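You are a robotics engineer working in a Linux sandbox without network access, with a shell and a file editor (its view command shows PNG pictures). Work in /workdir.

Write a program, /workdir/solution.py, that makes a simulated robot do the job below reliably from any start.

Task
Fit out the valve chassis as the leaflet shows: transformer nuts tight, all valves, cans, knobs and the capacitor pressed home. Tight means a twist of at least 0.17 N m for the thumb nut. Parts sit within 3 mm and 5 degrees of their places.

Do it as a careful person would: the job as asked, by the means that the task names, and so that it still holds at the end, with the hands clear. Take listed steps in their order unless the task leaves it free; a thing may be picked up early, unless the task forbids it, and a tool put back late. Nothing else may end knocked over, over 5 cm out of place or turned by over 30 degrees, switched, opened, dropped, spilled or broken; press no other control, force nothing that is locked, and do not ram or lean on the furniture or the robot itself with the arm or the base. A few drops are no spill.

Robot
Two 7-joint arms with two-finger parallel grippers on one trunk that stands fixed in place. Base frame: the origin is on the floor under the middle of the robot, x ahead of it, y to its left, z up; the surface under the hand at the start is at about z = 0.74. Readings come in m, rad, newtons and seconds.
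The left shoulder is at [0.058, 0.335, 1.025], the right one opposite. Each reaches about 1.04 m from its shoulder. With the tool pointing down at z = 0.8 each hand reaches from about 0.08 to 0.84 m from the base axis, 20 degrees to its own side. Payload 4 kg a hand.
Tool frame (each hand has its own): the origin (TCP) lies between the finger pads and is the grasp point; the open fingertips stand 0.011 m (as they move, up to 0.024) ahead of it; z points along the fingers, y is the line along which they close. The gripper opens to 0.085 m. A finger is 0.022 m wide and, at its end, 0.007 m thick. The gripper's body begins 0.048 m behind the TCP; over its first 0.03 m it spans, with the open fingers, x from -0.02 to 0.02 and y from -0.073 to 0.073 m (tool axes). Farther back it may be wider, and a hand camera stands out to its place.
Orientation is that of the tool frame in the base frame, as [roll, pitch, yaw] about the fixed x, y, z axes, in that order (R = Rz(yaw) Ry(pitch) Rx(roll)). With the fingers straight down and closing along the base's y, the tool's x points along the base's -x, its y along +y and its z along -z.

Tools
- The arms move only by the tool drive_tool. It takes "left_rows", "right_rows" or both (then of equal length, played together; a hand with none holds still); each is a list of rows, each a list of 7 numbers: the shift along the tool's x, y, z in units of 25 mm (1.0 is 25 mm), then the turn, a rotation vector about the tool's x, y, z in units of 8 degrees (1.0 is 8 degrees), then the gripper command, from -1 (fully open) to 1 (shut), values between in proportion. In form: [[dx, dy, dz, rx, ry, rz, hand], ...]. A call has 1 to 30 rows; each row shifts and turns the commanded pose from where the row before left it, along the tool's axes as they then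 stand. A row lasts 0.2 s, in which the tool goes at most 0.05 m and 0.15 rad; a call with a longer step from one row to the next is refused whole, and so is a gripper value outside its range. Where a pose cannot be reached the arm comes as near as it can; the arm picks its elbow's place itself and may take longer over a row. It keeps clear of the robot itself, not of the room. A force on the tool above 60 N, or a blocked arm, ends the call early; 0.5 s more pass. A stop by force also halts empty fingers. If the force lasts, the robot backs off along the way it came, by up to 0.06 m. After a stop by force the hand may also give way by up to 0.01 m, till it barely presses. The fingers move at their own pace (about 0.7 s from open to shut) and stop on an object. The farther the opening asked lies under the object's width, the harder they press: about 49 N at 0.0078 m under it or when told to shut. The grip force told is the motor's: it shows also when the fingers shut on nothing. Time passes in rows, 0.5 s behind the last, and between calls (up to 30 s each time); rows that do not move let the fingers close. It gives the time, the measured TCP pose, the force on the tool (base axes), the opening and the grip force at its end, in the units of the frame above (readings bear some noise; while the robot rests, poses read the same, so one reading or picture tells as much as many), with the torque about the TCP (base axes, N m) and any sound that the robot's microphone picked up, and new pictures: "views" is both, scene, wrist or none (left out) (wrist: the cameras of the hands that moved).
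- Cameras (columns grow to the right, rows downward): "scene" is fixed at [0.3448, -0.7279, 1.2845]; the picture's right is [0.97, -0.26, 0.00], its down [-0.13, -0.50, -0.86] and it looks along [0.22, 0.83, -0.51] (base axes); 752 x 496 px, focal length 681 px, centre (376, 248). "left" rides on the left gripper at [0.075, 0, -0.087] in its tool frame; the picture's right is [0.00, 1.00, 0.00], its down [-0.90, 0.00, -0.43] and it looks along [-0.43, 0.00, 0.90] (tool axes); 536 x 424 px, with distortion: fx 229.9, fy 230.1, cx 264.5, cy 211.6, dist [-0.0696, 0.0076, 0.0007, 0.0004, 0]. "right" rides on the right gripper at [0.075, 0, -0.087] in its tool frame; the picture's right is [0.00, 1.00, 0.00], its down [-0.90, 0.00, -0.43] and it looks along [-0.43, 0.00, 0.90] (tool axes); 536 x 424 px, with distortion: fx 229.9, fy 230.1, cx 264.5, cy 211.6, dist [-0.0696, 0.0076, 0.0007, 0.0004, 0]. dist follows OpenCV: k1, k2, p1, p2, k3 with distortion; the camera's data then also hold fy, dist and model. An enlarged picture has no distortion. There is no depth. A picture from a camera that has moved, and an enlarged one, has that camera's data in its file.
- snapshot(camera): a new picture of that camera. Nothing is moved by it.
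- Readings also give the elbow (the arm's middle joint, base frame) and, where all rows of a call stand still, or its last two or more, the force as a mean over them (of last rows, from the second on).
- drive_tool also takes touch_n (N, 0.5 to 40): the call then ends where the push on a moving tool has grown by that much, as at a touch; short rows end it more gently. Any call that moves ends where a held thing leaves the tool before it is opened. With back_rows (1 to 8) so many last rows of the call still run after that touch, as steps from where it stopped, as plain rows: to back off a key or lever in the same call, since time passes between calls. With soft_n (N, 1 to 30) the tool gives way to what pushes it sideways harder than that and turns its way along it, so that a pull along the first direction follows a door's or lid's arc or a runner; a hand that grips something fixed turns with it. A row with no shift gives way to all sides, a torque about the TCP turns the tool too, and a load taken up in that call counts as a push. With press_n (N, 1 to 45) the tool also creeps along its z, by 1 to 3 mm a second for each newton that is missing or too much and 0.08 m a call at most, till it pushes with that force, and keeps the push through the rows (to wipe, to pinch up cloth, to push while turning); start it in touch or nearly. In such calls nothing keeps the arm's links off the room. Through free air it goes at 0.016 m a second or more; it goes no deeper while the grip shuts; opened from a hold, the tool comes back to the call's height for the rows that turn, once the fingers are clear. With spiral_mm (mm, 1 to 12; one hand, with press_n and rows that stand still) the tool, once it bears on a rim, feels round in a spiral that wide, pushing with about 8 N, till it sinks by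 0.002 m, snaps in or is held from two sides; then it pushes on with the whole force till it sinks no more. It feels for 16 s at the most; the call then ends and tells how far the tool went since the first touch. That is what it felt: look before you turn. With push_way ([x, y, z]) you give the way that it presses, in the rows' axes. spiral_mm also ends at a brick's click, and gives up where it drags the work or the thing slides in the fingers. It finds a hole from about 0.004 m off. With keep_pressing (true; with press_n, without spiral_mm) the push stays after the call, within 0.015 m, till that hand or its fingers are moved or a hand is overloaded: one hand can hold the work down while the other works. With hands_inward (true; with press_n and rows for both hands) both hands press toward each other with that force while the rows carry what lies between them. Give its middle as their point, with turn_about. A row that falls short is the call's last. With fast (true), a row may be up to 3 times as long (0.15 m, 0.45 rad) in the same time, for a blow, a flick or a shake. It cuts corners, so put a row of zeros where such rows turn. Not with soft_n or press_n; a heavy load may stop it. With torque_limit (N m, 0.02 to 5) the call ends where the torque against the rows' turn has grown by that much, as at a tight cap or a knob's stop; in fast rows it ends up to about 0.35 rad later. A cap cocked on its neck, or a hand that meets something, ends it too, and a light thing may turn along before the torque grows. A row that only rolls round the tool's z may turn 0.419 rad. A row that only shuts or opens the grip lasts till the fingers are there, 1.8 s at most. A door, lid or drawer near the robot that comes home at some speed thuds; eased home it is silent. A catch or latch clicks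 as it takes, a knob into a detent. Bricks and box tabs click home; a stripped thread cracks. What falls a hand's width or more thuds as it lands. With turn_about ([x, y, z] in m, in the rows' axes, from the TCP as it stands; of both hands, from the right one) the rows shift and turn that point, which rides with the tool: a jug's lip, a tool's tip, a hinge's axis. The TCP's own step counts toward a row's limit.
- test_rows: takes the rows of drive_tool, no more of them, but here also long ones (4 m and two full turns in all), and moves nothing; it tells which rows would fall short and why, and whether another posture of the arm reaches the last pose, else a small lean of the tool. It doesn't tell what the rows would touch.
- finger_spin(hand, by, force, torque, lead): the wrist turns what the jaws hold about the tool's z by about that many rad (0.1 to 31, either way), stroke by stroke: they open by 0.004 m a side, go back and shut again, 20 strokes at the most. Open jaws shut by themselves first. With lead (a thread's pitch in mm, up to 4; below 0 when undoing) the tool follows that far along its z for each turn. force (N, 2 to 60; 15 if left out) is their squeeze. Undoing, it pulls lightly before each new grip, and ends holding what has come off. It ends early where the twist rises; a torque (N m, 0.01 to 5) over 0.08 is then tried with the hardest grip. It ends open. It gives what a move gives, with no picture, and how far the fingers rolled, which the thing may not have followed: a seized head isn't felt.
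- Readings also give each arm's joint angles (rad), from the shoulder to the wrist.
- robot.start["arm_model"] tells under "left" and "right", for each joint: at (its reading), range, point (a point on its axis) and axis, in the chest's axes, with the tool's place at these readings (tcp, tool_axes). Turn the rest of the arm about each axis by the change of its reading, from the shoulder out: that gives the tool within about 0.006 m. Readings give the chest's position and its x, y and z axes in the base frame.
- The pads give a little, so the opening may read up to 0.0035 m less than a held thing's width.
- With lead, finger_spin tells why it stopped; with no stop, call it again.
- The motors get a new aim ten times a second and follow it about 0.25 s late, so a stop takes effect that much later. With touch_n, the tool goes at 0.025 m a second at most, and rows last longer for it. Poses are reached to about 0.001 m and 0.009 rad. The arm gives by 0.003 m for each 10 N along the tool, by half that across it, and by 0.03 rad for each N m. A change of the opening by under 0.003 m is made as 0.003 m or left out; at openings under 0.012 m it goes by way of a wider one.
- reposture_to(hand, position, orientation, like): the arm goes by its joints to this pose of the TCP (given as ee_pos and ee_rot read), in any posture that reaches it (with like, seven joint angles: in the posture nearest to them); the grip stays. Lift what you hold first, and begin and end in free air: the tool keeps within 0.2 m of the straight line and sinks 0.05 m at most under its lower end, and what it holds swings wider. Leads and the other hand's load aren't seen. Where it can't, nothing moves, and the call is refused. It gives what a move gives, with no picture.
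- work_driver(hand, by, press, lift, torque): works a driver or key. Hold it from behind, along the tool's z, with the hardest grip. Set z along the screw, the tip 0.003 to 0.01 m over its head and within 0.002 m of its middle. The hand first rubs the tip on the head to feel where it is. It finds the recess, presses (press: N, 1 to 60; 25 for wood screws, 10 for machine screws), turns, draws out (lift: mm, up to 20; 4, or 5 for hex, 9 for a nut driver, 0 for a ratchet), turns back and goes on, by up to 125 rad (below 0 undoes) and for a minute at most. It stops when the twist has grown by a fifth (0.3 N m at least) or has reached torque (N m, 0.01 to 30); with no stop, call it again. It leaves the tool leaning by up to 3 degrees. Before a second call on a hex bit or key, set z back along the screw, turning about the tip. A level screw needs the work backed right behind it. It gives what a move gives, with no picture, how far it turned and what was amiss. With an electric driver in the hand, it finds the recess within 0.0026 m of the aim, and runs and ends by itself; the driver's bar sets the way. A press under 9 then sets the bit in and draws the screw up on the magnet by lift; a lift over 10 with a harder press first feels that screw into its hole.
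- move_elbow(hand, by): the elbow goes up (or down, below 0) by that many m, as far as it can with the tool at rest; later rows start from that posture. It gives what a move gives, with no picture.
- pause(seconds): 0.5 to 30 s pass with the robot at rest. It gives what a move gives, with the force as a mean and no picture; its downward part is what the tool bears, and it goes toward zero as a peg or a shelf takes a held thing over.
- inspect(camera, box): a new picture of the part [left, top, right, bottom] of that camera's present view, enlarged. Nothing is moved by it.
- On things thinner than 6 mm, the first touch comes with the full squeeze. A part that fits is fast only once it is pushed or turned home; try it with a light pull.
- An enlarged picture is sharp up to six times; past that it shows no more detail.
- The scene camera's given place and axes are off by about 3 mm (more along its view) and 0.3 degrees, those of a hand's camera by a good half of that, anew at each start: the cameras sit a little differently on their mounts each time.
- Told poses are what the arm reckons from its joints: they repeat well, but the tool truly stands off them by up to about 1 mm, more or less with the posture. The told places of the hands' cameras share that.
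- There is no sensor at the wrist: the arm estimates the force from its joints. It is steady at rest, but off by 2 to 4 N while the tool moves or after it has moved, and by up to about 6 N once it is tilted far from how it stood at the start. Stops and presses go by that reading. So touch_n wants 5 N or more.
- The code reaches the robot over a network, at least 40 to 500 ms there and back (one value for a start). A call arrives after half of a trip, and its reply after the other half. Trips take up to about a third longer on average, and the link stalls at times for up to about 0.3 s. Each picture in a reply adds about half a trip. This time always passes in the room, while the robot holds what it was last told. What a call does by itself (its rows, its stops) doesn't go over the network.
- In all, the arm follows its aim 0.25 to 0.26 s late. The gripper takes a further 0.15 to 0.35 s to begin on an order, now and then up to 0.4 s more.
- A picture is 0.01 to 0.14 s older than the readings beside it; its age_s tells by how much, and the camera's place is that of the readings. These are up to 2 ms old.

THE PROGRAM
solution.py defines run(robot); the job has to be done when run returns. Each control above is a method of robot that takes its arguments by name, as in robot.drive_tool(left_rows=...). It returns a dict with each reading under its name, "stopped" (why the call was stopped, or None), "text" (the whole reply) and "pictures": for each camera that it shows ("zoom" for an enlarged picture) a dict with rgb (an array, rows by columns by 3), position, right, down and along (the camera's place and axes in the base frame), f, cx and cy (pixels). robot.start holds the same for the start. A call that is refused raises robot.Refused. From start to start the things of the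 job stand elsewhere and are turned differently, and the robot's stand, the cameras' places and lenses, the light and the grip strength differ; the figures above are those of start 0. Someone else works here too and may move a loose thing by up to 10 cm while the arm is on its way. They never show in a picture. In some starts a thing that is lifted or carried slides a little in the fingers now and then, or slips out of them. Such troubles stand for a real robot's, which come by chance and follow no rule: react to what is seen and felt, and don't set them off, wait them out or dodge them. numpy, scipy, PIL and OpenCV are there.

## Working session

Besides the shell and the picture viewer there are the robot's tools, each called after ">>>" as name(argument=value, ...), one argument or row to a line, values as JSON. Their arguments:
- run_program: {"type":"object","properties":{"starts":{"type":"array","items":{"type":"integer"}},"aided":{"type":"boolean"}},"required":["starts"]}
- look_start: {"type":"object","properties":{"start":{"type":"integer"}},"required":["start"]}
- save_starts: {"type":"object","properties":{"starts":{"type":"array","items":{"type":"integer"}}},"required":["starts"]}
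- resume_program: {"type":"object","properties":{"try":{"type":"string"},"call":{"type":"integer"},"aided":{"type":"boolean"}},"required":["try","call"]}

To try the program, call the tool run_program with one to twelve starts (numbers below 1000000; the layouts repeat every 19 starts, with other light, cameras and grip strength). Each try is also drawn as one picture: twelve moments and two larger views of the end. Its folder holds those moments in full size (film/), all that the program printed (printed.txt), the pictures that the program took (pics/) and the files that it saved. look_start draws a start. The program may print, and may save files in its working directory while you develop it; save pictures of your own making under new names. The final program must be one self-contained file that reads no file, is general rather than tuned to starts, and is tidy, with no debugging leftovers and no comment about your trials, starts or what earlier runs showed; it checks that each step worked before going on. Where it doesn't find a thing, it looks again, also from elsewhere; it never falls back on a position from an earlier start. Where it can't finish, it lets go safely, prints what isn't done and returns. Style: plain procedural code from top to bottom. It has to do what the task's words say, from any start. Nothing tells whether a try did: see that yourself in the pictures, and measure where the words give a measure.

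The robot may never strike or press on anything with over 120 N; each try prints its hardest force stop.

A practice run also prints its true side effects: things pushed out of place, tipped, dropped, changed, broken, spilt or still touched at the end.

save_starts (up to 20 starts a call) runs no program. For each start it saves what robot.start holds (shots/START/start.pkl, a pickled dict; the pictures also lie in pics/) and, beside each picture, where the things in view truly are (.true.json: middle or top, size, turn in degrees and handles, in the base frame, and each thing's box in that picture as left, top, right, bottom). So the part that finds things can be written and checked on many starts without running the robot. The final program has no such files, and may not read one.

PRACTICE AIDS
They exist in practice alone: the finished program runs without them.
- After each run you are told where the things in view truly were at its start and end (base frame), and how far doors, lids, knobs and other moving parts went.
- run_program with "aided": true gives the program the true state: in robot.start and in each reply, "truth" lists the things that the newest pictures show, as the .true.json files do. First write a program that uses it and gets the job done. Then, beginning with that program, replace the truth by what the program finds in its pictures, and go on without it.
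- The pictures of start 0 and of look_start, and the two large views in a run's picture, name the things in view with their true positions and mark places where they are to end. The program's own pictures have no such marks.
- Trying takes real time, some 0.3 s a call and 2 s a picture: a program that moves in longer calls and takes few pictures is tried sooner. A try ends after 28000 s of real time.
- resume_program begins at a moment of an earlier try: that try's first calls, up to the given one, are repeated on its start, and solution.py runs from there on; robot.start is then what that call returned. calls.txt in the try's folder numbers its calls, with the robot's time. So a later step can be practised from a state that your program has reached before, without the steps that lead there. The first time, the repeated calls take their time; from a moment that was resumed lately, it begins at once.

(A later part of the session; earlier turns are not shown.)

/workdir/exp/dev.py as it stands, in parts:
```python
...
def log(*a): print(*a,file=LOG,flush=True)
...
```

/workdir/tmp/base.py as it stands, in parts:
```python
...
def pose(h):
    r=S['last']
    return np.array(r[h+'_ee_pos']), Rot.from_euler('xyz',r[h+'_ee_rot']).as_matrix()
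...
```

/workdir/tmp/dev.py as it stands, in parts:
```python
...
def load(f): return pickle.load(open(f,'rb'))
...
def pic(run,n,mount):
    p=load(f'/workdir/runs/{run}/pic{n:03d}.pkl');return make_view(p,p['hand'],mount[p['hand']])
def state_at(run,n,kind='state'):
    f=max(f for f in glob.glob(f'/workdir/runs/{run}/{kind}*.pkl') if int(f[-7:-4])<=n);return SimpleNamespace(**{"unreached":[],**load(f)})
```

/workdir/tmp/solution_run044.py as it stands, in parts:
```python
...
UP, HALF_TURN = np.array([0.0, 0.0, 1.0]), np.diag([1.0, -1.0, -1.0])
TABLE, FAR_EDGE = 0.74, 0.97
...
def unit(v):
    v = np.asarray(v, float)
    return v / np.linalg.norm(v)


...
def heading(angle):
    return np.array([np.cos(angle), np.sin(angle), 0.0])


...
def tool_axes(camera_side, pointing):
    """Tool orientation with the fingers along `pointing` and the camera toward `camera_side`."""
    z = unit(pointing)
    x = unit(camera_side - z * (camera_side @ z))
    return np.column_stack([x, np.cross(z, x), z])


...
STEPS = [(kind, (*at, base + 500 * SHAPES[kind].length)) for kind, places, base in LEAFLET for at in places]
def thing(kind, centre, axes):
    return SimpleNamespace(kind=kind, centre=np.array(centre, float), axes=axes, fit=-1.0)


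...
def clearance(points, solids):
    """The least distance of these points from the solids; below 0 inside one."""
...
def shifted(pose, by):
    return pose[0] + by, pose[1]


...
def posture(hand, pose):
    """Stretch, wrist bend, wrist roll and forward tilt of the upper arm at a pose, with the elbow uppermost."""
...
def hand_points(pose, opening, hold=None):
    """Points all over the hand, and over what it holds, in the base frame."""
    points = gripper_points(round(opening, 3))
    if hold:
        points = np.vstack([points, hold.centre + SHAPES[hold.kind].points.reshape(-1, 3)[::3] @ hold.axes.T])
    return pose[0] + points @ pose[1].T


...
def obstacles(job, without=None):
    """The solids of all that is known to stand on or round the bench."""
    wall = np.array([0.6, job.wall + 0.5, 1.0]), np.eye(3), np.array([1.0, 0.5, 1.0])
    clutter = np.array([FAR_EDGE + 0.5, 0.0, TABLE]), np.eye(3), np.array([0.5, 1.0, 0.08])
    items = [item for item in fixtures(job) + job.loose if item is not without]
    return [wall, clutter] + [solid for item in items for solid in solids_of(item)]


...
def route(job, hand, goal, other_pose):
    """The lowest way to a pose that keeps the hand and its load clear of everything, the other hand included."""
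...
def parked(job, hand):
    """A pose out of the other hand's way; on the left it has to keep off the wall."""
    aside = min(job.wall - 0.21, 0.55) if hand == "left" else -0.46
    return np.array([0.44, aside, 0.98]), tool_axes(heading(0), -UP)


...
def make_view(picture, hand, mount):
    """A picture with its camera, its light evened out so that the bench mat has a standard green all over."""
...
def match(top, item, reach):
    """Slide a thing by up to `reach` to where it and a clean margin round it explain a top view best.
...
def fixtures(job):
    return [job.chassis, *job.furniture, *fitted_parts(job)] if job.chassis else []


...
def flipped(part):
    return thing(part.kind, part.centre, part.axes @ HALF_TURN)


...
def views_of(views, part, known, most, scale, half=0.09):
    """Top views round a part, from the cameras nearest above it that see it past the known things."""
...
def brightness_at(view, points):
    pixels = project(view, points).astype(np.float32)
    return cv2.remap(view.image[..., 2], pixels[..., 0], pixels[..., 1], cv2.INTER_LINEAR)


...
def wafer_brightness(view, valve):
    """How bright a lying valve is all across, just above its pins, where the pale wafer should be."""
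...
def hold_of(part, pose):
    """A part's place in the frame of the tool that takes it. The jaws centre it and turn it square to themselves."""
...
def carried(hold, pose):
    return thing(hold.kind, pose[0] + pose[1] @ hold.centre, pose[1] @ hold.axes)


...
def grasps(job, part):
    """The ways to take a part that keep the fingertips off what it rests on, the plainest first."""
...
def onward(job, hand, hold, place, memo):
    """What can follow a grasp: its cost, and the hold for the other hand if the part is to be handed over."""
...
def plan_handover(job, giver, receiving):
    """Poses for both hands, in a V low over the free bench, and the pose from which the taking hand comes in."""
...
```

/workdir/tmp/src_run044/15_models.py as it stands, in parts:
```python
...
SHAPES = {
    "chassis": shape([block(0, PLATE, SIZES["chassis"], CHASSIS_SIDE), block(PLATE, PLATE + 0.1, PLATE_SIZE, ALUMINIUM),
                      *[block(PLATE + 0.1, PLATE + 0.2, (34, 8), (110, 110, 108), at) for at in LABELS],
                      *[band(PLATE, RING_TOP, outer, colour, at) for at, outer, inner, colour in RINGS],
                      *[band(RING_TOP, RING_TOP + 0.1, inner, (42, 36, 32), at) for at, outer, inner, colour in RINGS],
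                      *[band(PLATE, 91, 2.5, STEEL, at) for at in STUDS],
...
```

View /workdir/tmp/m.png

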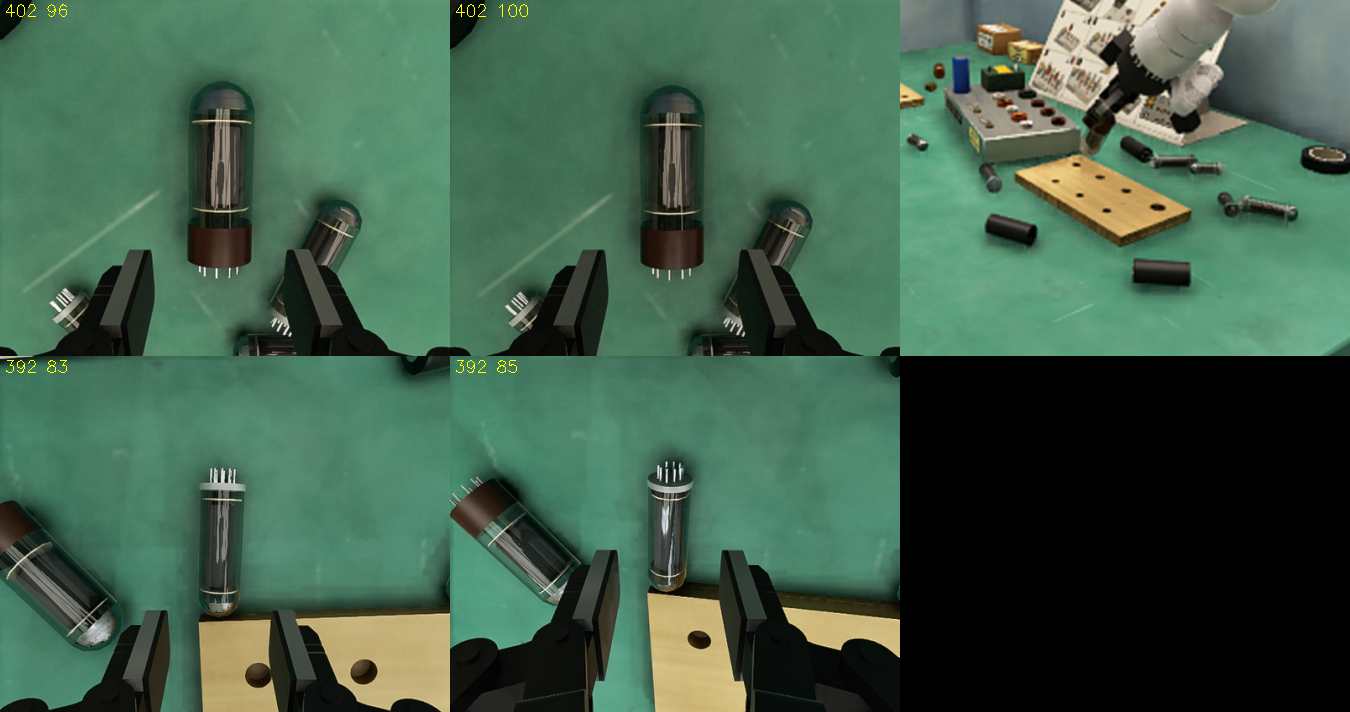

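```bash
cd /workdir && sed -n '/^10[1-8] /p' runs/045_start402/log.txt | cut -c1-230 | sed 's/pick>settle_grasp>settle_grasp>//'; ls runs/045_start402/state*; cat tmp/dev.py | head -30; cat > tmp/r402.py <<'E'
exec(open('/workdir/tmp/dev.py').read())
import pickle,re
d='/workdir/runs/045_start402/'
job=SimpleNamespace(**pickle.load(open(d+'state094.pkl','rb')))
part=[p for p in job.loose if p.kind=='large valve'][0]
part.centre=np.array([0.8126,-0.4618,0.7555])
ways=sorted(grasps(job,part),key=lambda w:np.linalg.norm(w.pose[0]-[0.7987,-0.4523,0.7657]))[:4]
for w in ways:
    h=hold_of(part,w.pose);print(np.round(w.pose[0],4),np.round(h.centre,4),np.round(h.axes[:,2],2))
w=[w for w in ways if np.abs(hold_of(part,w.pose).axes[:,2]-[-.97,0,.26]).max()<.05][0]
job.loose=[p for p in job.loose if p is not part]
job.hold['right']=hold=hold_of(part,w.pose);job.hold['left']=None
job.aim={'right':shifted(w.pose,.025*UP),'left':parked(job,'left')}
line=[l for l in open(d+'log.txt') if l.startswith('105 ')][0]
J=np.array(re.search(r'J\[([^]]*)\]',line).group(1).split(),float)
job.now={'right_width':.0304,'left_width':.04,'right_joint angles':J};job.opening={'right':0.,'left':.059}
cost,recv=onward(job,'right',hold,STEPS[4][1],{})
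giving,taking,waiting=plan_handover(job,'right',recv);print(giving[0])
path=route(job,'right',giving,job.aim['left']);sol=obstacles(job)
for p in path:
    pts=hand_points(p,.03,hold);v=carried(hold,p)
    print(np.round(p[0],3),'z',np.round(p[1][:,2],2),'low',round(pts[:,2].min()-TABLE,3),'room',round(clearance(pts,sol),3),'post',np.round(posture('right',p),2),'ax',np.round(v.axes[:,2],2))
E
python3 tmp/r402.py
```

```text
101 231.8 travel drive 23  R [ 0.7881 -0.4433  0.8308] F[0.9, -1.2, 1.5] w0.0452 g0.1 J[-0.12  1.07 -0.06  0.83  0.22  1.03  2.52]  
102 232.6 pick drive 1  R [ 0.7941 -0.4486  0.8033] F[1.3, -0.8, 1.8] w0.0452 g0.0 J[-0.13  1.12 -0.06  0.81  0.22  0.99  2.52]  
103 234.8 pick>feel_toward drive 8 {'touch_n': 10} R [ 0.7983 -0.452   0.7642] F[1.9, -1.1, 0.8] w0.0452 g0.0 J[-0.14  1.18 -0.07  0.78  0.23  0.96  2.52]  
104 236.5 pick>close_on>set_grip drive 1  R [ 0.7987 -0.4523  0.7657] F[0.5, -1.0, 3.8] w0.0304 g47.8 J[-0.14  1.18 -0.07  0.78  0.23  0.96  2.52]  
105 238.2 lift drive 6 {'touch_n': 9} R [ 0.7988 -0.4519  0.7892] F[0.6, -1.1, -0.3] w0.0304 g47.9 J[-0.14  1.15 -0.07  0.77  0.23  1.01  2.53]  
106 245.7 hand_over>travel drive 30  R [ 0.6317 -0.2795  0.8551] F[3.3, -1.0, -0.5] w0.0304 g47.8 J[-0.23  0.96  0.14  1.3  -0.92  1.34 -0.42]  
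107 247.2 hand_over>travel drive 5  R [ 0.6117 -0.2707  0.8205] F[0.9, -2.5, 5.2] w0.0304 g47.9 J[-0.24  1.05  0.17  1.34 -1.02  1.39 -0.68]  
108 251.3 hand_over>travel drive 16  L [ 0.607  -0.1746  0.8792] F[0.0, -0.6, -2.6] w0.0593 g0.3 J[ 0.24  0.98 -0.46  1.37 -0.95  0.45  0.33]  
runs/045_start402/state036.pkl
runs/045_start402/state049.pkl
runs/045_start402/state094.pkl
runs/045_start402/state143.pkl
runs/045_start402/state171.pkl
runs/045_start402/state199.pkl
runs/045_start402/state224.pkl
runs/045_start402/state252.pkl
import sys,pickle,glob,time
import numpy as np
for f in sorted(glob.glob('/workdir/src/*.py')): exec(compile(open(f).read(),f,'exec'))
np.set_printoptions(suppress=True,linewidth=200,precision=4)
def load(f): return pickle.load(open(f,'rb'))
def survey_views(i):
    d=load(f'/workdir/data/survey{i}.pkl')
    return [make_view(p,p['hand'],np.zeros(6)) for p in d['pics']],d['truth']
def unfeat(F):
    F=F[...,:3]+np.array([10*(80-140)/368,10*(118-140)/368,np.log(368)])
    tot=np.exp(F[...,2]);a=F[...,0]*tot/10;b=F[...,1]*tot/10;g=(tot-30-a-b)/3
    return np.clip(np.stack([g+a,g,g+b],-1),0,255).astype(np.uint8)
def show(im,f='/workdir/tmp/m.png'): cv2.imwrite(f,np.ascontiguousarray(im[:,:,::-1]))
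def grid(L,n):
    h=max(a.shape[0] for a in L);w=max(a.shape[1] for a in L);o=np.zeros((h*((len(L)+n-1)//n),w*n,3),np.uint8)
    for i,a in enumerate(L): o[i//n*h:i//n*h+a.shape[0],i%n*w:i%n*w+a.shape[1]]=a
    return o
cv2.setNumThreads(1)
np.set_printoptions(legacy='1.25')
def pic(run,n,mount):
    p=load(f'/workdir/runs/{run}/pic{n:03d}.pkl');return make_view(p,p['hand'],mount[p['hand']])
def state_at(run,n,kind='state'):
    f=max(f for f in glob.glob(f'/workdir/runs/{run}/{kind}*.pkl') if int(f[-7:-4])<=n);return SimpleNamespace(**{"unreached":[],**load(f)})
[ 0.8001 -0.4527  0.766 ] [-0.0035  0.      0.0184] [-0.71  0.    0.71]
[ 0.8001 -0.4527  0.766 ] [ 0.0035 -0.      0.0184] [ 0.71 -0.    0.71]
[ 0.8001 -0.4527  0.766 ] [-0.0035  0.      0.0184] [-0.71  0.    0.71]
[ 0.8001 -0.4527  0.766 ] [ 0.0035 -0.      0.0184] [ 0.71 -0.    0.71]Traceback (most recent call last):
  File "/workdir/tmp/r402.py", line 10, in <module>
    w=[w for w in ways if np.abs(hold_of(part,w.pose).axes[:,2]-[-.97,0,.26]).max()<.05][0]
      ~~~~~~~~~~~~~~~~~~~~~~~~~~~~~~~~~~~~~~~~~~~~~~~~~~~~~~~~~~~~~~~~~~~~~~~~~~~~~~~~~~^^^
IndexError: list index out of range
```

```bash
cd /workdir && sed -i 's/\[0.7987,-0.4523,0.7657\]))\[:4\]/[0.7987,-0.4523,0.7657]))/; /^for w in ways:/,+1d' tmp/r402.py && python3 tmp/r402.py
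```

```text
[ 0.61   -0.2691  0.8201]
[ 0.8   -0.453  0.831] z [ 0.21 -0.15 -0.97] low 0.064 room 0.052 post [ 0.69  1.09 -2.56  1.11] ax [ 0.81 -0.59  0.  ]
[ 0.8   -0.453  0.87 ] z [ 0.21 -0.15 -0.97] low 0.103 room 0.088 post [ 0.7   1.18 -2.58  1.08] ax [ 0.81 -0.59  0.  ]
[ 0.795 -0.446  0.865] z [ 0.21 -0.12 -0.97] low 0.096 room 0.082 post [ 0.69  1.16 -2.46  1.07] ax [ 0.73 -0.68 -0.03]
[ 0.79  -0.439  0.86 ] z [ 0.2  -0.08 -0.98] low 0.089 room 0.076 post [ 0.69  1.14 -2.34  1.06] ax [ 0.64 -0.77 -0.07]
[ 0.784 -0.431  0.855] z [ 0.2  -0.05 -0.98] low 0.082 room 0.072 post [ 0.68  1.13 -2.23  1.05] ax [ 0.54 -0.83 -0.11]
[ 0.779 -0.424  0.851] z [ 0.19 -0.01 -0.98] low 0.076 room 0.068 post [ 0.68  1.11 -2.12  1.04] ax [ 0.43 -0.89 -0.17]
[ 0.773 -0.417  0.847] z [ 0.19  0.02 -0.98] low 0.07 room 0.063 post [ 0.68  1.1  -2.01  1.03] ax [ 0.31 -0.92 -0.22]
[ 0.767 -0.41   0.844] z [ 0.18  0.05 -0.98] low 0.064 room 0.055 post [ 0.67  1.09 -1.9   1.03] ax [ 0.19 -0.94 -0.28]
[ 0.762 -0.403  0.841] z [ 0.18  0.09 -0.98] low 0.058 room 0.047 post [ 0.67  1.08 -1.79  1.02] ax [ 0.07 -0.94 -0.34]
[ 0.756 -0.396  0.838] z [ 0.17  0.12 -0.98] low 0.053 room 0.039 post [ 0.66  1.08 -1.68  1.01] ax [-0.05 -0.92 -0.39]
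[ 0.75  -0.388  0.836] z [ 0.16  0.16 -0.97] low 0.049 room 0.033 post [ 0.66  1.07 -1.57  1.01] ax [-0.18 -0.88 -0.44]
[ 0.744 -0.381  0.834] z [ 0.16  0.19 -0.97] low 0.045 room 0.027 post [ 0.65  1.07 -1.47  1.  ] ax [-0.3  -0.83 -0.48]
[ 0.738 -0.374  0.832] z [ 0.15  0.23 -0.96] low 0.043 room 0.028 post [ 0.65  1.07 -1.36  1.  ] ax [-0.41 -0.75 -0.51]
[ 0.732 -0.368  0.831] z [ 0.15  0.26 -0.95] low 0.041 room 0.036 post [ 0.65  1.07 -1.25  0.99] ax [-0.52 -0.67 -0.53]
[ 0.726 -0.361  0.83 ] z [ 0.14  0.29 -0.95] low 0.04 room 0.043 post [ 0.64  1.07 -1.15  0.99] ax [-0.62 -0.57 -0.54]
[ 0.72  -0.354  0.829] z [ 0.13  0.33 -0.94] low 0.04 room 0.036 post [ 0.64  1.08 -1.04  0.98] ax [-0.7  -0.46 -0.54]
[ 0.714 -0.348  0.829] z [ 0.13  0.36 -0.93] low 0.041 room 0.031 post [ 0.64  1.08 -0.94  0.98] ax [-0.78 -0.35 -0.52]
[ 0.707 -0.341  0.829] z [ 0.12  0.39 -0.91] low 0.042 room 0.03 post [ 0.63  1.09 -0.83  0.98] ax [-0.84 -0.23 -0.49]
[ 0.701 -0.335  0.83 ] z [ 0.11  0.42 -0.9 ] low 0.045 room 0.031 post [ 0.63  1.1  -0.73  0.97] ax [-0.89 -0.1  -0.45]
[ 0.695 -0.329  0.831] z [ 0.1   0.45 -0.89] low 0.049 room 0.034 post [ 0.62  1.11 -0.62  0.97] ax [-0.92  0.02 -0.39]
[ 0.688 -0.323  0.832] z [ 0.1   0.48 -0.87] low 0.053 room 0.038 post [ 0.62  1.12 -0.51  0.97] ax [-0.94  0.14 -0.32]
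[ 0.682 -0.317  0.834] z [ 0.09  0.51 -0.85] low 0.059 room 0.044 post [ 0.62  1.13 -0.41  0.97] ax [-0.93  0.26 -0.24]
[ 0.676 -0.312  0.835] z [ 0.08  0.54 -0.84] low 0.063 room 0.049 post [ 0.61  1.15 -0.3   0.96] ax [-0.92  0.37 -0.16]
[ 0.669 -0.306  0.838] z [ 0.07  0.57 -0.82] low 0.064 room 0.051 post [ 0.61  1.16 -0.19  0.96] ax [-0.88  0.47 -0.07]
[ 0.663 -0.301  0.84 ] z [ 0.07  0.6  -0.8 ] low 0.066 room 0.051 post [ 0.61  1.18 -0.08  0.96] ax [-0.83  0.56  0.03]
[ 0.656 -0.296  0.843] z [ 0.06  0.63 -0.78] low 0.069 room 0.054 post [0.6  1.2  0.03 0.96] ax [-0.76  0.63  0.12]
[ 0.65  -0.292  0.846] z [ 0.05  0.65 -0.76] low 0.072 room 0.057 post [0.6  1.22 0.14 0.96] ax [-0.68  0.7   0.22]
[ 0.643 -0.287  0.849] z [ 0.04  0.68 -0.73] low 0.076 room 0.061 post [0.6  1.24 0.25 0.96] ax [-0.59  0.75  0.3 ]
[ 0.636 -0.283  0.853] z [ 0.03  0.7  -0.71] low 0.081 room 0.066 post [0.59 1.26 0.36 0.96] ax [-0.49  0.78  0.39]
[ 0.63  -0.279  0.857] z [ 0.02  0.73 -0.69] low 0.083 room 0.068 post [0.59 1.28 0.48 0.96] ax [-0.37  0.8   0.46]
[ 0.623 -0.276  0.861] z [ 0.02  0.75 -0.66] low 0.086 room 0.071 post [0.59 1.3  0.59 0.96] ax [-0.25  0.81  0.52]
[ 0.617 -0.272  0.865] z [ 0.01  0.77 -0.64] low 0.09 room 0.075 post [0.58 1.33 0.7  0.96] ax [-0.13  0.81  0.57]
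[ 0.61  -0.269  0.87 ] z [ 0.    0.79 -0.61] low 0.094 room 0.079 post [0.58 1.35 0.82 0.96] ax [-0.    0.79  0.61]
[ 0.61  -0.269  0.845] z [ 0.    0.79 -0.61] low 0.069 room 0.054 post [0.58 1.32 0.78 1.  ] ax [0.   0.79 0.61]
[ 0.61  -0.269  0.82 ] z [ 0.    0.79 -0.61] low 0.044 room 0.029 post [0.58 1.3  0.75 1.04] ax [0.   0.79 0.61]
```

```bash
cd /workdir
cat > tmp/r392.py <<'E'
exec(open('/workdir/tmp/dev.py').read())
run='045_start392';job=state_at(run,83)
part=min(job.loose,key=lambda p:np.linalg.norm(p.centre[:2]-[.748,-.158]));print(part.kind,part.centre,part.axes[:,2])
known=fixtures(job)+[p for p in job.loose if p is not part]
for n in (81,83,85,87,129):
    view=pic(run,n,job.mount)
    top,=views_of([view],part,known,1,1400)
    print(n,[(np.round(w.centre,4),round(w.fit,3),round(float(wafer_brightness(view,w)),2)) for w in (match(top,w,.008) for w in (part,flipped(part)))])
    for w in (match(top,w,.008) for w in (part,flipped(part))):
        model, axis, angles = SHAPES[w.kind], w.axes[:, 2], np.linspace(-0.7, 0.7, 15)
        facing = tool_axes(view.position - w.centre, axis).T[:2]
        arc = model.radius * np.column_stack([np.cos(angles), np.sin(angles)]) @ facing
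        arcs = w.centre + (np.linspace(0.0, 0.016, 17)[:, None, None] - model.length / 2) * axis + arc
        print('    ',np.round(np.percentile(brightness_at(view, arcs), 25, axis=1),1))
E
python3 tmp/r392.py; sed -n 40,77p src/15_models.py; sed -n 116,135p src/15_models.py; head -30 tmp/ends5.py
```

```text
tall valve [ 0.7496 -0.1572  0.751 ] [-0.9986  0.0523  0.    ]
81 [(array([ 0.7552, -0.157 ,  0.751 ]), 0.578, -0.75), (array([ 0.7531, -0.1568,  0.751 ]), 0.645, -0.49)]
     [-0.6 -0.7 -0.6 -0.7 -0.7 -0.8 -0.9 -0.9 -0.9 -0.8 -0.8 -0.8 -0.7 -0.4  0.5  0.5  0.4]
     [-1.6 -1.9 -1.9 -1.3 -0.5 -0.5 -0.5 -0.7 -0.7 -0.7 -0.7 -0.7  0.  -0.5 -0.9 -0.9 -0.9]
83 [(array([ 0.7487, -0.1577,  0.751 ]), 0.677, 0.3), (array([ 0.7526, -0.1577,  0.751 ]), 0.644, -0.39)]
     [-0.2 -0.2 -0.2 -0.2 -0.3 -0.3 -0.4 -0.4  0.5  0.4  0.4 -0.6 -1.  -1.  -0.7  0.1 -0.9]
     [-0.9 -0.7 -0.6 -0.6 -0.5 -0.4 -0.7 -0.8 -0.9 -1.  -0.3 -0.1 -1.1 -1.  -0.8 -0.7 -0.7]
85 [(array([ 0.755 , -0.1579,  0.751 ]), 0.573, -0.75), (array([ 0.7533, -0.1578,  0.751 ]), 0.64, -0.45)]
     [-0.6 -0.7 -0.6 -0.7 -0.7 -0.7 -0.8 -0.8 -0.8 -0.8 -0.8 -0.8 -0.7 -0.2  0.5  0.5  0.2]
     [-1.7 -2.  -1.9 -1.  -0.5 -0.6 -0.6 -0.7 -0.7 -0.7 -0.8 -0.6  0.1 -0.7 -1.  -0.9 -0.8]
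87 [(array([ 0.7487, -0.1573,  0.751 ]), 0.689, 0.3), (array([ 0.7523, -0.1574,  0.751 ]), 0.654, -0.39)]
     [-0.2 -0.2 -0.2 -0.1 -0.2 -0.3 -0.3 -0.3  0.4  0.4  0.4 -0.8 -0.9 -0.9 -0.8  0.  -0.9]
     [-1.2 -0.8 -0.7 -0.6 -0.6 -0.4 -0.6 -0.7 -0.8 -1.  -0.7  0.1 -0.8 -1.  -0.7 -0.7 -0.7]
129 [(array([ 0.7418, -0.1494,  0.751 ]), 0.0, 0.0), (array([ 0.7418, -0.1494,  0.751 ]), 0.0, 0.0)]
     [0. 0. 0. 0. 0. 0. 0. 0. 0. 0. 0. 0. 0. 0. 0. 0. 0.]
     [0. 0. 0. 0. 0. 0. 0. 0. 0. 0. 0. 0. 0. 0. 0. 0. 0.]
def valve(length, radius, count, pins, base, base_colour):
    tint, dome = (31, 59, 47), length - 0.6 * radius
    return shape([band(base, dome, radius, tint, glass=1.8),
                  band(dome, length, 0.9 * radius, tint, taper=0.5, glass=1.0),
                  band(0, 6.5, pins, (95, 115, 105)),
                  band(6.5, base, radius, base_colour),
                  band(base, dome, 0.7 * radius, (62, 68, 62)),
                  band(dome, length - 1.5, 0.75 * radius, (62, 73, 66), taper=0.5)],
                 length, radius, count, pins, dome=radius)


def standing_valve(length, radius, base):
    equator = length - radius
    return shape([band(6.5, base, radius, (12, 26, 20), glass=0.5),
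                  band(base, equator, radius, (52, 96, 79), glass=0.5),
                  band(base, equator, 0.62 * radius, (24, 48, 39), glass=0.5),
                  band(equator - 0.25 * radius, equator + 0.25 * radius, 0.97 * radius, (42, 62, 57)),
                  band(equator + 0.25 * radius, equator + 0.35 * radius, 0.75 * radius, (100, 100, 103)),
                  band(equator + 0.4 * radius, equator + 0.5 * radius, 0.27 * radius, (195, 195, 200))], length)


def transformer(side, face):
    size = SIZES["transformer"]
    return shape([block(0.2, 35, size, side), block(0.1, 0.2, size, face), block(35, 35.1, size, face),
                  block(35.1, 37, (44, 24), YELLOW),
                  *[band(low, low + 0.1, 3.8, BLACK, (0, y)) for low in (0, 35.1) for y in (-26, 26)]], 37, 26, 1)


def nut(collar, side, face):
    return shape([band(0, 0.1, 4, BORE), band(0.1, 0.2, 7, face), band(0.2, 5, 7, collar), band(5, 5.1, 12.4, face),
                  band(5.1, 15.8, 12.4, side), band(15.8, 15.9, 12.4, face), band(15.9, 16, 3, BORE)], 16, 12.6, 2)


def knob(side, face, inlay):
    return shape([band(0, 0.1, 3.3, BORE), band(0.1, 0.2, 12.8, face), band(0.2, 16, 12.8, side),
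                  band(16, 17.9, 12.8, face, taper=0.86), band(17.9, 18, 8, inlay)], 18, 12.8, 2)


    "transformer": transformer((52, 72, 55), (12, 27, 18)),
    "nut": nut((150, 120, 30), (150, 128, 35), (60, 75, 20)),
    "capacitor": shape([band(0, 6.5, 7, (65, 105, 90)), band(6.5, 64.5, 15.5, BLUE), band(64.5, 65, 13, (35, 65, 56))],
                       65, 15.5, 1, 8),
    "large valve": valve(89, 15.5, 1, 9, 26, (60, 44, 37)),
    "tall valve": valve(73, 11, 3, 6, 10, (130, 152, 140)),
    "small valve": valve(51, 9.5, 3, 5, 10, (130, 152, 140)),
    "screening can": shape([band(0, 0.1, 11, BLACK), band(0.1, 58, 13, (31, 37, 35)),
                            band(58, 58.9, 7, (130, 140, 132)), band(58.9, 59, 4, BLACK)], 59, 13, 3),
    "coil can": shape([band(0, 6.5, 6, (65, 105, 85)), band(6.5, 54.5, 13, (105, 66, 23)), band(54.5, 56, 3, BLACK)],
                      56, 13, 2, 7),
    "knob": knob((190, 186, 150), (160, 155, 120), (45, 58, 18)),
}
# Seen from above, a standing part's side is dim or mirrors what it stands on, and its top mirrors the lamps.
STANDING = {
    "transformer": transformer((12, 27, 18), (52, 72, 55)),
    "nut": nut((150, 105, 20), (50, 62, 22), BRASS),
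    "capacitor": shape([band(6.4, 6.5, 15.5, (44, 76, 155)), band(6.5, 64.5, 15.5, (11, 44, 84), glass=0.5),
                        band(64.5, 65, 13, (175, 175, 180))], 65),
    "large valve": standing_valve(89, 15.5, 26),
exec(open('/workdir/tmp/dev.py').read())
D=load('/workdir/tmp/ends3.pkl');lab=np.array([d[1] for d in D])
for w,lo,hi in product((5,7,9),(16,18,19),(25,27,29)):
    S=np.array([cv2.morphologyEx(d[0][lo:hi,:,2].mean(0,keepdims=True),cv2.MORPH_TOPHAT,np.ones((1,w)))[:,12:-12].max() for d in D])
    print(w,lo,hi,np.sort(S[lab])[:4].round(2),np.sort(S[~lab])[-4:].round(2),S[[d[2:]==('032_start304',560) for d in D]].round(2))
```

```bash
cd /workdir
cat > tmp/wafer.py <<'E'
exec(open('/workdir/tmp/dev.py').read())
import re,os
part_no=int(sys.argv[1]);D=[]
runs=sorted(r for r in glob.glob('/workdir/runs/0[34]*_start*') if os.path.exists(r+'/log.txt') and glob.glob(r+'/truth*.pkl'))[part_no::2]
for r in runs:
    run=r.split('/')[-1];lines=open(r+'/log.txt').read().split('\n')
    for i,l in enumerate(lines[:-1]):
        m=re.match(r'  after  (\w+ valve) \[([^]]*)\] ax\[([^]]*)\]',lines[i+1])
        if 'look_closely>look PIC' not in l or not m: continue
        n=int(l.split()[0]);kind=m.group(1);c=np.array(m.group(2).split(),float);ax=np.array(m.group(3).split(),float)
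        if abs(ax[2])>.5: continue
        try:
            f=max((f for f in glob.glob(r+'/s*.pkl') if int(f[-7:-4])<=n),key=lambda f:f[-7:]);job=SimpleNamespace(**load(f))
            T=load(max(f for f in glob.glob(r+'/truth*.pkl') if int(f[-7:-4])<=n))
            t=min((t for t in T if t['name']==kind),key=lambda t:np.linalg.norm(np.array(t['centre'])-c))
        except Exception as e: continue
        if np.linalg.norm(np.array(t['centre'])-c)>.012: continue
        way=heading(np.radians(t.get('turn',t.get('yaw'))+90))
        if abs(way@ax)<.9: continue
        part=thing(kind,c,tool_axes(-UP,unit(ax)*np.sign(way@ax)))
        known=fixtures(job)+[p for p in job.loose if np.linalg.norm(p.centre-c)>.015]
        p=load(f'{r}/pic{n:03d}.pkl');view=make_view(p,p['hand'],job.mount[p['hand']])
        top,=views_of([view],part,known,1,1400);row=[]
        for w in (match(top,w,.008) for w in (part,flipped(part))):
            model, axis, angles = SHAPES[w.kind], w.axes[:, 2], np.linspace(-0.7, 0.7, 15)
            arc = model.radius * np.column_stack([np.cos(angles), np.sin(angles)]) @ tool_axes(view.position - w.centre, axis).T[:2]
            arcs = w.centre + (np.arange(0,.0221,.0005)[:, None, None] - model.length / 2) * axis + arc
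            row.append((w.fit,np.percentile(brightness_at(view, arcs), 25, axis=1),(w.centre-t['centre'])@axis))
        D.append((run,n,kind,way@ax>0,row))
pickle.dump(D,open(f'/workdir/tmp/wafer{part_no}.pkl','wb'));print(len(runs),len(D))
E
export OMP_NUM_THREADS=1 OPENBLAS_NUM_THREADS=1; python3 tmp/wafer.py 0 & python3 tmp/wafer.py 1; wait
cat > tmp/wafer2.py <<'E'
import pickle,numpy as np
from itertools import product
D=sum((pickle.load(open(f'/workdir/tmp/wafer{i}.pkl','rb')) for i in (0,1)),[])
print(len(D),'logged wrong',[(d[0],d[1]) for d in D if not d[3]])
for lo,hi,wt in product((10,),(24,28,32,36,40),(.3,.5)):
    out=[]
    for kind in ('small valve','tall valve','large valve'):
        M=[]
        for d in D:
            if d[2]!=kind: continue
            s=[f+wt*min(np.convolve(p[lo:hi+1],np.ones(5)/5,'valid').max(),.3) for f,p,_ in d[4]];M.append(s[0]-s[1])
        out.append((kind[:5],len(M),np.sort(M)[:5].round(2).tolist()))
    print(lo/2,hi/2,wt,*out)
E
python3 tmp/wafer2.py
```

```text
36 203
36 213
416 logged wrong [('032_start304', 246), ('032_start309', 150), ('032_start309', 192), ('037_start332', 115), ('037_start334', 133), ('037_start342', 166), ('038_start350', 153), ('039_start356', 100), ('039_start356', 151), ('039_start356', 308), ('039_start356', 465), ('039_start356', 571), ('039_start358', 140), ('039_start358', 286), ('039_start358', 338), ('039_start358', 443), ('039_start358', 539), ('042_start364', 214), ('042_start366', 118), ('042_start366', 162), ('042_start370', 116), ('045_start392', 81), ('045_start392', 85), ('045_start392', 89), ('037_start341', 284), ('038_start345', 212), ('038_start347', 116), ('038_start347', 160), ('038_start347', 278), ('038_start351', 149), ('038_start353', 131), ('039_start357', 88), ('039_start357',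 241), ('039_start357', 395), ('039_start357', 490), ('039_start359', 235), ('039_start359', 285), ('039_start359', 481), ('039_start359', 533), ('039_start359', 585), ('042_start361', 116), ('042_start363', 271), ('042_start363', 281), ('042_start365', 179), ('042_start369', 155)]
5.0 12.0 0.3 ('small', 163, [-0.4, -0.38, -0.36, -0.35, -0.3]) ('tall ', 144, [-0.31, -0.31, -0.29, -0.28, -0.27]) ('large', 109, [-1.18, -0.94, -0.61, -0.49, -0.49])
5.0 12.0 0.5 ('small', 163, [-0.55, -0.54, -0.5, -0.48, -0.38]) ('tall ', 144, [-0.45, -0.45, -0.4, -0.39, -0.37]) ('large', 109, [-1.28, -1.11, -0.59, -0.47, -0.45])
5.0 14.0 0.3 ('small', 163, [-0.4, -0.38, -0.33, -0.33, -0.3]) ('tall ', 144, [-0.31, -0.29, -0.29, -0.28, -0.27]) ('large', 109, [-1.18, -0.93, -0.61, -0.49, -0.49])
5.0 14.0 0.5 ('small', 163, [-0.55, -0.54, -0.45, -0.45, -0.38]) ('tall ', 144, [-0.45, -0.41, -0.4, -0.39, -0.37]) ('large', 109, [-1.28, -1.09, -0.59, -0.47, -0.45])
5.0 16.0 0.3 ('small', 163, [-0.4, -0.38, -0.33, -0.33, -0.3]) ('tall ', 144, [-0.31, -0.29, -0.29, -0.28, -0.27]) ('large', 109, [-1.18, -0.93, -0.61, -0.49, -0.49])
5.0 16.0 0.5 ('small', 163, [-0.55, -0.54, -0.45, -0.45, -0.38]) ('tall ', 144, [-0.45, -0.41, -0.4, -0.39, -0.37]) ('large', 109, [-1.28, -1.09, -0.59, -0.47, -0.45])
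5.0 18.0 0.3 ('small', 163, [-0.4, -0.38, -0.33, -0.33, -0.3]) ('tall ', 144, [-0.31, -0.29, -0.29, -0.28, -0.27]) ('large', 109, [-1.18, -0.93, -0.61, -0.49, -0.49])
5.0 18.0 0.5 ('small', 163, [-0.55, -0.54, -0.45, -0.45, -0.38]) ('tall ', 144, [-0.45, -0.41, -0.4, -0.39, -0.37]) ('large', 109, [-1.28, -1.08, -0.59, -0.47, -0.45])
5.0 20.0 0.3 ('small', 163, [-0.4, -0.38, -0.33, -0.33, -0.3]) ('tall ', 144, [-0.31, -0.29, -0.29, -0.28, -0.27]) ('large', 109, [-1.18, -0.93, -0.61, -0.49, -0.49])
5.0 20.0 0.5 ('small', 163, [-0.55, -0.54, -0.45, -0.45, -0.38]) ('tall ', 144, [-0.45, -0.41, -0.4, -0.39, -0.37]) ('large', 109, [-1.28, -1.08, -0.59, -0.47, -0.45])
```

```bash
cd /workdir && cat > tmp/wafer2.py <<'E'
import pickle,numpy as np
from itertools import product
D=sum((pickle.load(open(f'/workdir/tmp/wafer{i}.pkl','rb')) for i in (0,1)),[])
D=[(*d[:4],d[4] if d[3] or d[0]=='045_start392' else d[4][::-1]) for d in D]
for lo,hi,wt in product((10,),(24,30,34,38),(.3,.5)):
    out=[]
    for kind in ('small valve','tall valve','large valve'):
        M=[]
        for d in D:
            if d[2]!=kind: continue
            s=[f+wt*min(np.convolve(p[lo:hi+1],np.ones(5)/5,'valid').max(),.3) for f,p,_ in d[4]];M.append(s[0]-s[1])
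        out.append((kind[:1],np.sort(M)[:6].round(2).tolist()))
    print(lo/2,hi/2,wt,*out)
for kind in ('small valve','tall valve','large valve'):
    E=[d for d in D if d[2]==kind]
    print(kind,'axial error of right way, mm',np.percentile([1000*d[4][0][2] for d in E],[0,1,5,50,95,99,100]).round(1))
    for k in (0,1):
        B=[np.convolve(d[4][k][1][10:35],np.ones(5)/5,'valid').max() for d in E];print('   way',k,np.percentile(B,[0,1,5,50,95,99,100]).round(2))
E
python3 tmp/wafer2.py
```

```text
5.0 12.0 0.3 ('s', [0.08, 0.11, 0.11, 0.14, 0.19, 0.2]) ('t', [-0.16, -0.15, -0.1, 0.04, 0.1, 0.13]) ('l', [-0.09, 0.04, 0.05, 0.06, 0.07, 0.13])
5.0 12.0 0.5 ('s', [0.18, 0.21, 0.23, 0.24, 0.3, 0.3]) ('t', [-0.22, -0.2, -0.12, 0.09, 0.22, 0.24]) ('l', [-0.19, -0.11, -0.07, -0.06, -0.06, -0.02])
5.0 15.0 0.3 ('s', [0.07, 0.09, 0.11, 0.14, 0.17, 0.18]) ('t', [0.04, 0.08, 0.09, 0.1, 0.11, 0.12]) ('l', [-0.09, -0.01, 0.04, 0.05, 0.06, 0.1])
5.0 15.0 0.5 ('s', [0.18, 0.19, 0.2, 0.24, 0.29, 0.29]) ('t', [0.09, 0.15, 0.2, 0.2, 0.22, 0.23]) ('l', [-0.19, -0.19, -0.11, -0.07, -0.07, -0.06])
5.0 17.0 0.3 ('s', [0.07, 0.09, 0.11, 0.14, 0.17, 0.18]) ('t', [0.04, 0.08, 0.09, 0.1, 0.12, 0.12]) ('l', [-0.09, -0.01, 0.01, 0.04, 0.05, 0.08])
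5.0 17.0 0.5 ('s', [0.18, 0.19, 0.2, 0.24, 0.29, 0.29]) ('t', [0.09, 0.15, 0.2, 0.2, 0.22, 0.24]) ('l', [-0.2, -0.19, -0.18, -0.15, -0.11, -0.06])
5.0 19.0 0.3 ('s', [0.07, 0.09, 0.11, 0.14, 0.17, 0.18]) ('t', [0.04, 0.08, 0.09, 0.1, 0.12, 0.12]) ('l', [-0.09, -0.01, 0.01, 0.04, 0.05, 0.09])
5.0 19.0 0.5 ('s', [0.18, 0.19, 0.2, 0.24, 0.29, 0.29]) ('t', [0.09, 0.15, 0.2, 0.2, 0.22, 0.24]) ('l', [-0.2, -0.19, -0.18, -0.15, -0.11, -0.06])
small valve axial error of right way, mm [-5.3 -3.7 -2.6 -0.2  1.4  2.   2.3]
   way 0 [-0.22  0.19  0.25  0.36  0.49  0.54  0.54]
   way 1 [-0.73 -0.66 -0.58 -0.38 -0.2  -0.1  -0.03]
tall valve axial error of right way, mm [-7.  -6.8 -2.7 -0.8  1.5  2.1  3.6]
   way 0 [-0.14  0.11  0.28  0.39  0.5   0.57  0.6 ]
   way 1 [-0.67 -0.62 -0.54 -0.34 -0.13 -0.    0.01]
large valve axial error of right way, mm [-5.  -3.5 -1.5  0.3  2.6  4.3  7. ]
   way 0 [-1.24 -1.23 -1.14 -0.84 -0.03  0.2   0.21]
   way 1 [-1.22 -0.73 -0.62 -0.39  0.25  0.52  0.56]
```

```bash
cd /workdir && cat build.sh && ls src tmp | head -100 && cat tmp/wafer2.py
```

```text
#!/bin/bash
cd /workdir
if [ -n "$1" ]; then cat $(ls src/*.py | grep -v 90_run) "$@" > solution.py; else cat src/*.py > solution.py; fi
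python3 -m py_compile solution.py
src:
10_head.py
15_models.py
20_arm.py
30_camera.py
40_find.py
50_look.py
60_plan.py
70_act.py
90_run.py

tmp:
a.png
a.txt
aim.py
aim.txt
align.py
align.txt
at.py
b.png
b.txt
base.py
c.txt
calcache.pkl
calcache.py
calchk.py
calcmp.py
calcmp2.py
calcmp3.py
calib.py
calraw.py
closefit.py
closefita.pkl
closefitb.pkl
collar.py
collar2.py
collar3.py
colours.py
crop.py
crops.py
d1.py
dev.py
drops.py
e1.py
e10.py
e11.py
e2.py
e3.py
e4.py
e5.py
e6.py
e7.py
e8.py
e9.py
ed.py
ef1.txt
ef2.txt
end.png
end043.png
endcheck.py
ends.pkl
ends.py
ends2.py
ends3.pkl
ends3.py
ends4.py
ends5.py
evalall.sh
evalall.txt
evalall_ctx12.txt
evaldrop.py
evalfind.py
evalflat.py
evalnew.py
faces.pkl
fit.pkl
fitch.py
geo.py
gives.py
h3.py
hard.py
hover.pkl
hover.py
hover2.py
hover4.py
hover5.py
hover6.py
hovers.py
hoverx.pkl
joints.py
jumps.py
l95.txt
last0.png
last1.png
lg.sh
m.png
m0.png
m1.png
m1.txt
m2.png
import pickle,numpy as np
from itertools import product
D=sum((pickle.load(open(f'/workdir/tmp/wafer{i}.pkl','rb')) for i in (0,1)),[])
D=[(*d[:4],d[4] if d[3] or d[0]=='045_start392' else d[4][::-1]) for d in D]
for lo,hi,wt in product((10,),(24,30,34,38),(.3,.5)):
    out=[]
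    for kind in ('small valve','tall valve','large valve'):
        M=[]
        for d in D:
            if d[2]!=kind: continue
            s=[f+wt*min(np.convolve(p[lo:hi+1],np.ones(5)/5,'valid').max(),.3) for f,p,_ in d[4]];M.append(s[0]-s[1])
        out.append((kind[:1],np.sort(M)[:6].round(2).tolist()))
    print(lo/2,hi/2,wt,*out)
for kind in ('small valve','tall valve','large valve'):
    E=[d for d in D if d[2]==kind]
    print(kind,'axial error of right way, mm',np.percentile([1000*d[4][0][2] for d in E],[0,1,5,50,95,99,100]).round(1))
    for k in (0,1):
        B=[np.convolve(d[4][k][1][10:35],np.ones(5)/5,'valid').max() for d in E];print('   way',k,np.percentile(B,[0,1,5,50,95,99,100]).round(2))
```

```bash
cd /workdir && grep -n "wafer" src/*.py && diff -r src tmp/src_run044
```

```text
src/40_find.py:259:def wafer_brightness(view, valve):
src/40_find.py:260:    """How bright a lying valve is all across, just above its pins, where the pale wafer should be."""
src/40_find.py:278:    return max(ways, key=lambda way: way.fit + 0.3 * wafer_brightness(view, way))
diff -r src/50_look.py tmp/src_run044/50_look.py
52,54c52
<     """Find the chassis, what stands round it and all loose parts anew.
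< 
<     The large rack is found before the small one, which would also fit onto a half of it."""
---
>     """Find the chassis, what stands round it and all loose parts anew."""
63c61
<     for kind in ("large rack", "small rack"):
---
>     for kind in RACK_HOLES:
diff -r src/70_act.py tmp/src_run044/70_act.py
42,45c42,43
< def settle_grasp(job, plan, place):
<     """Look at a part from above its grasp and choose the grasp again, till the choice or what is seen stays the same.
< 
<     It gives the last plan, with the hand over that grasp."""
---
> def pick(job, plan, place):
>     """Look at the part from above its grasp, choose the grasp again by what is seen, and take the part."""
48,49c46,47
<     for looks in range(5):
<         job.opening[plan.hand], centre, axis = plan.way.opening, part.centre, part.axes[:, 2]
---
>     for _ in range(5):
>         job.opening[plan.hand] = plan.way.opening
60,72c58,61
<             return plan
<         if looks >= 2 and np.linalg.norm(part.centre - centre) < 0.004 and part.axes[:, 2] @ axis > 0.99:
<             job.opening[plan.hand] = plan.way.opening
<             send(job, plan.hand, plan.hover)
<             return plan
<     job.failed_grasps.append(plan.way.pose)
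<     raise Trouble(f"the {part.kind} looks different each time")
< 
< 
< def pick(job, plan, place):
<     """Take a part, by the grasp that proves best from near by. Gives the plan that was followed."""
<     plan = settle_grasp(job, plan, place)
<     hand, part, pose = plan.hand, plan.part, plan.way.pose
---
>             break
>     else:
>         raise Trouble(f"the {part.kind} looks different each time")
>     hand, pose = plan.hand, plan.way.pose
```

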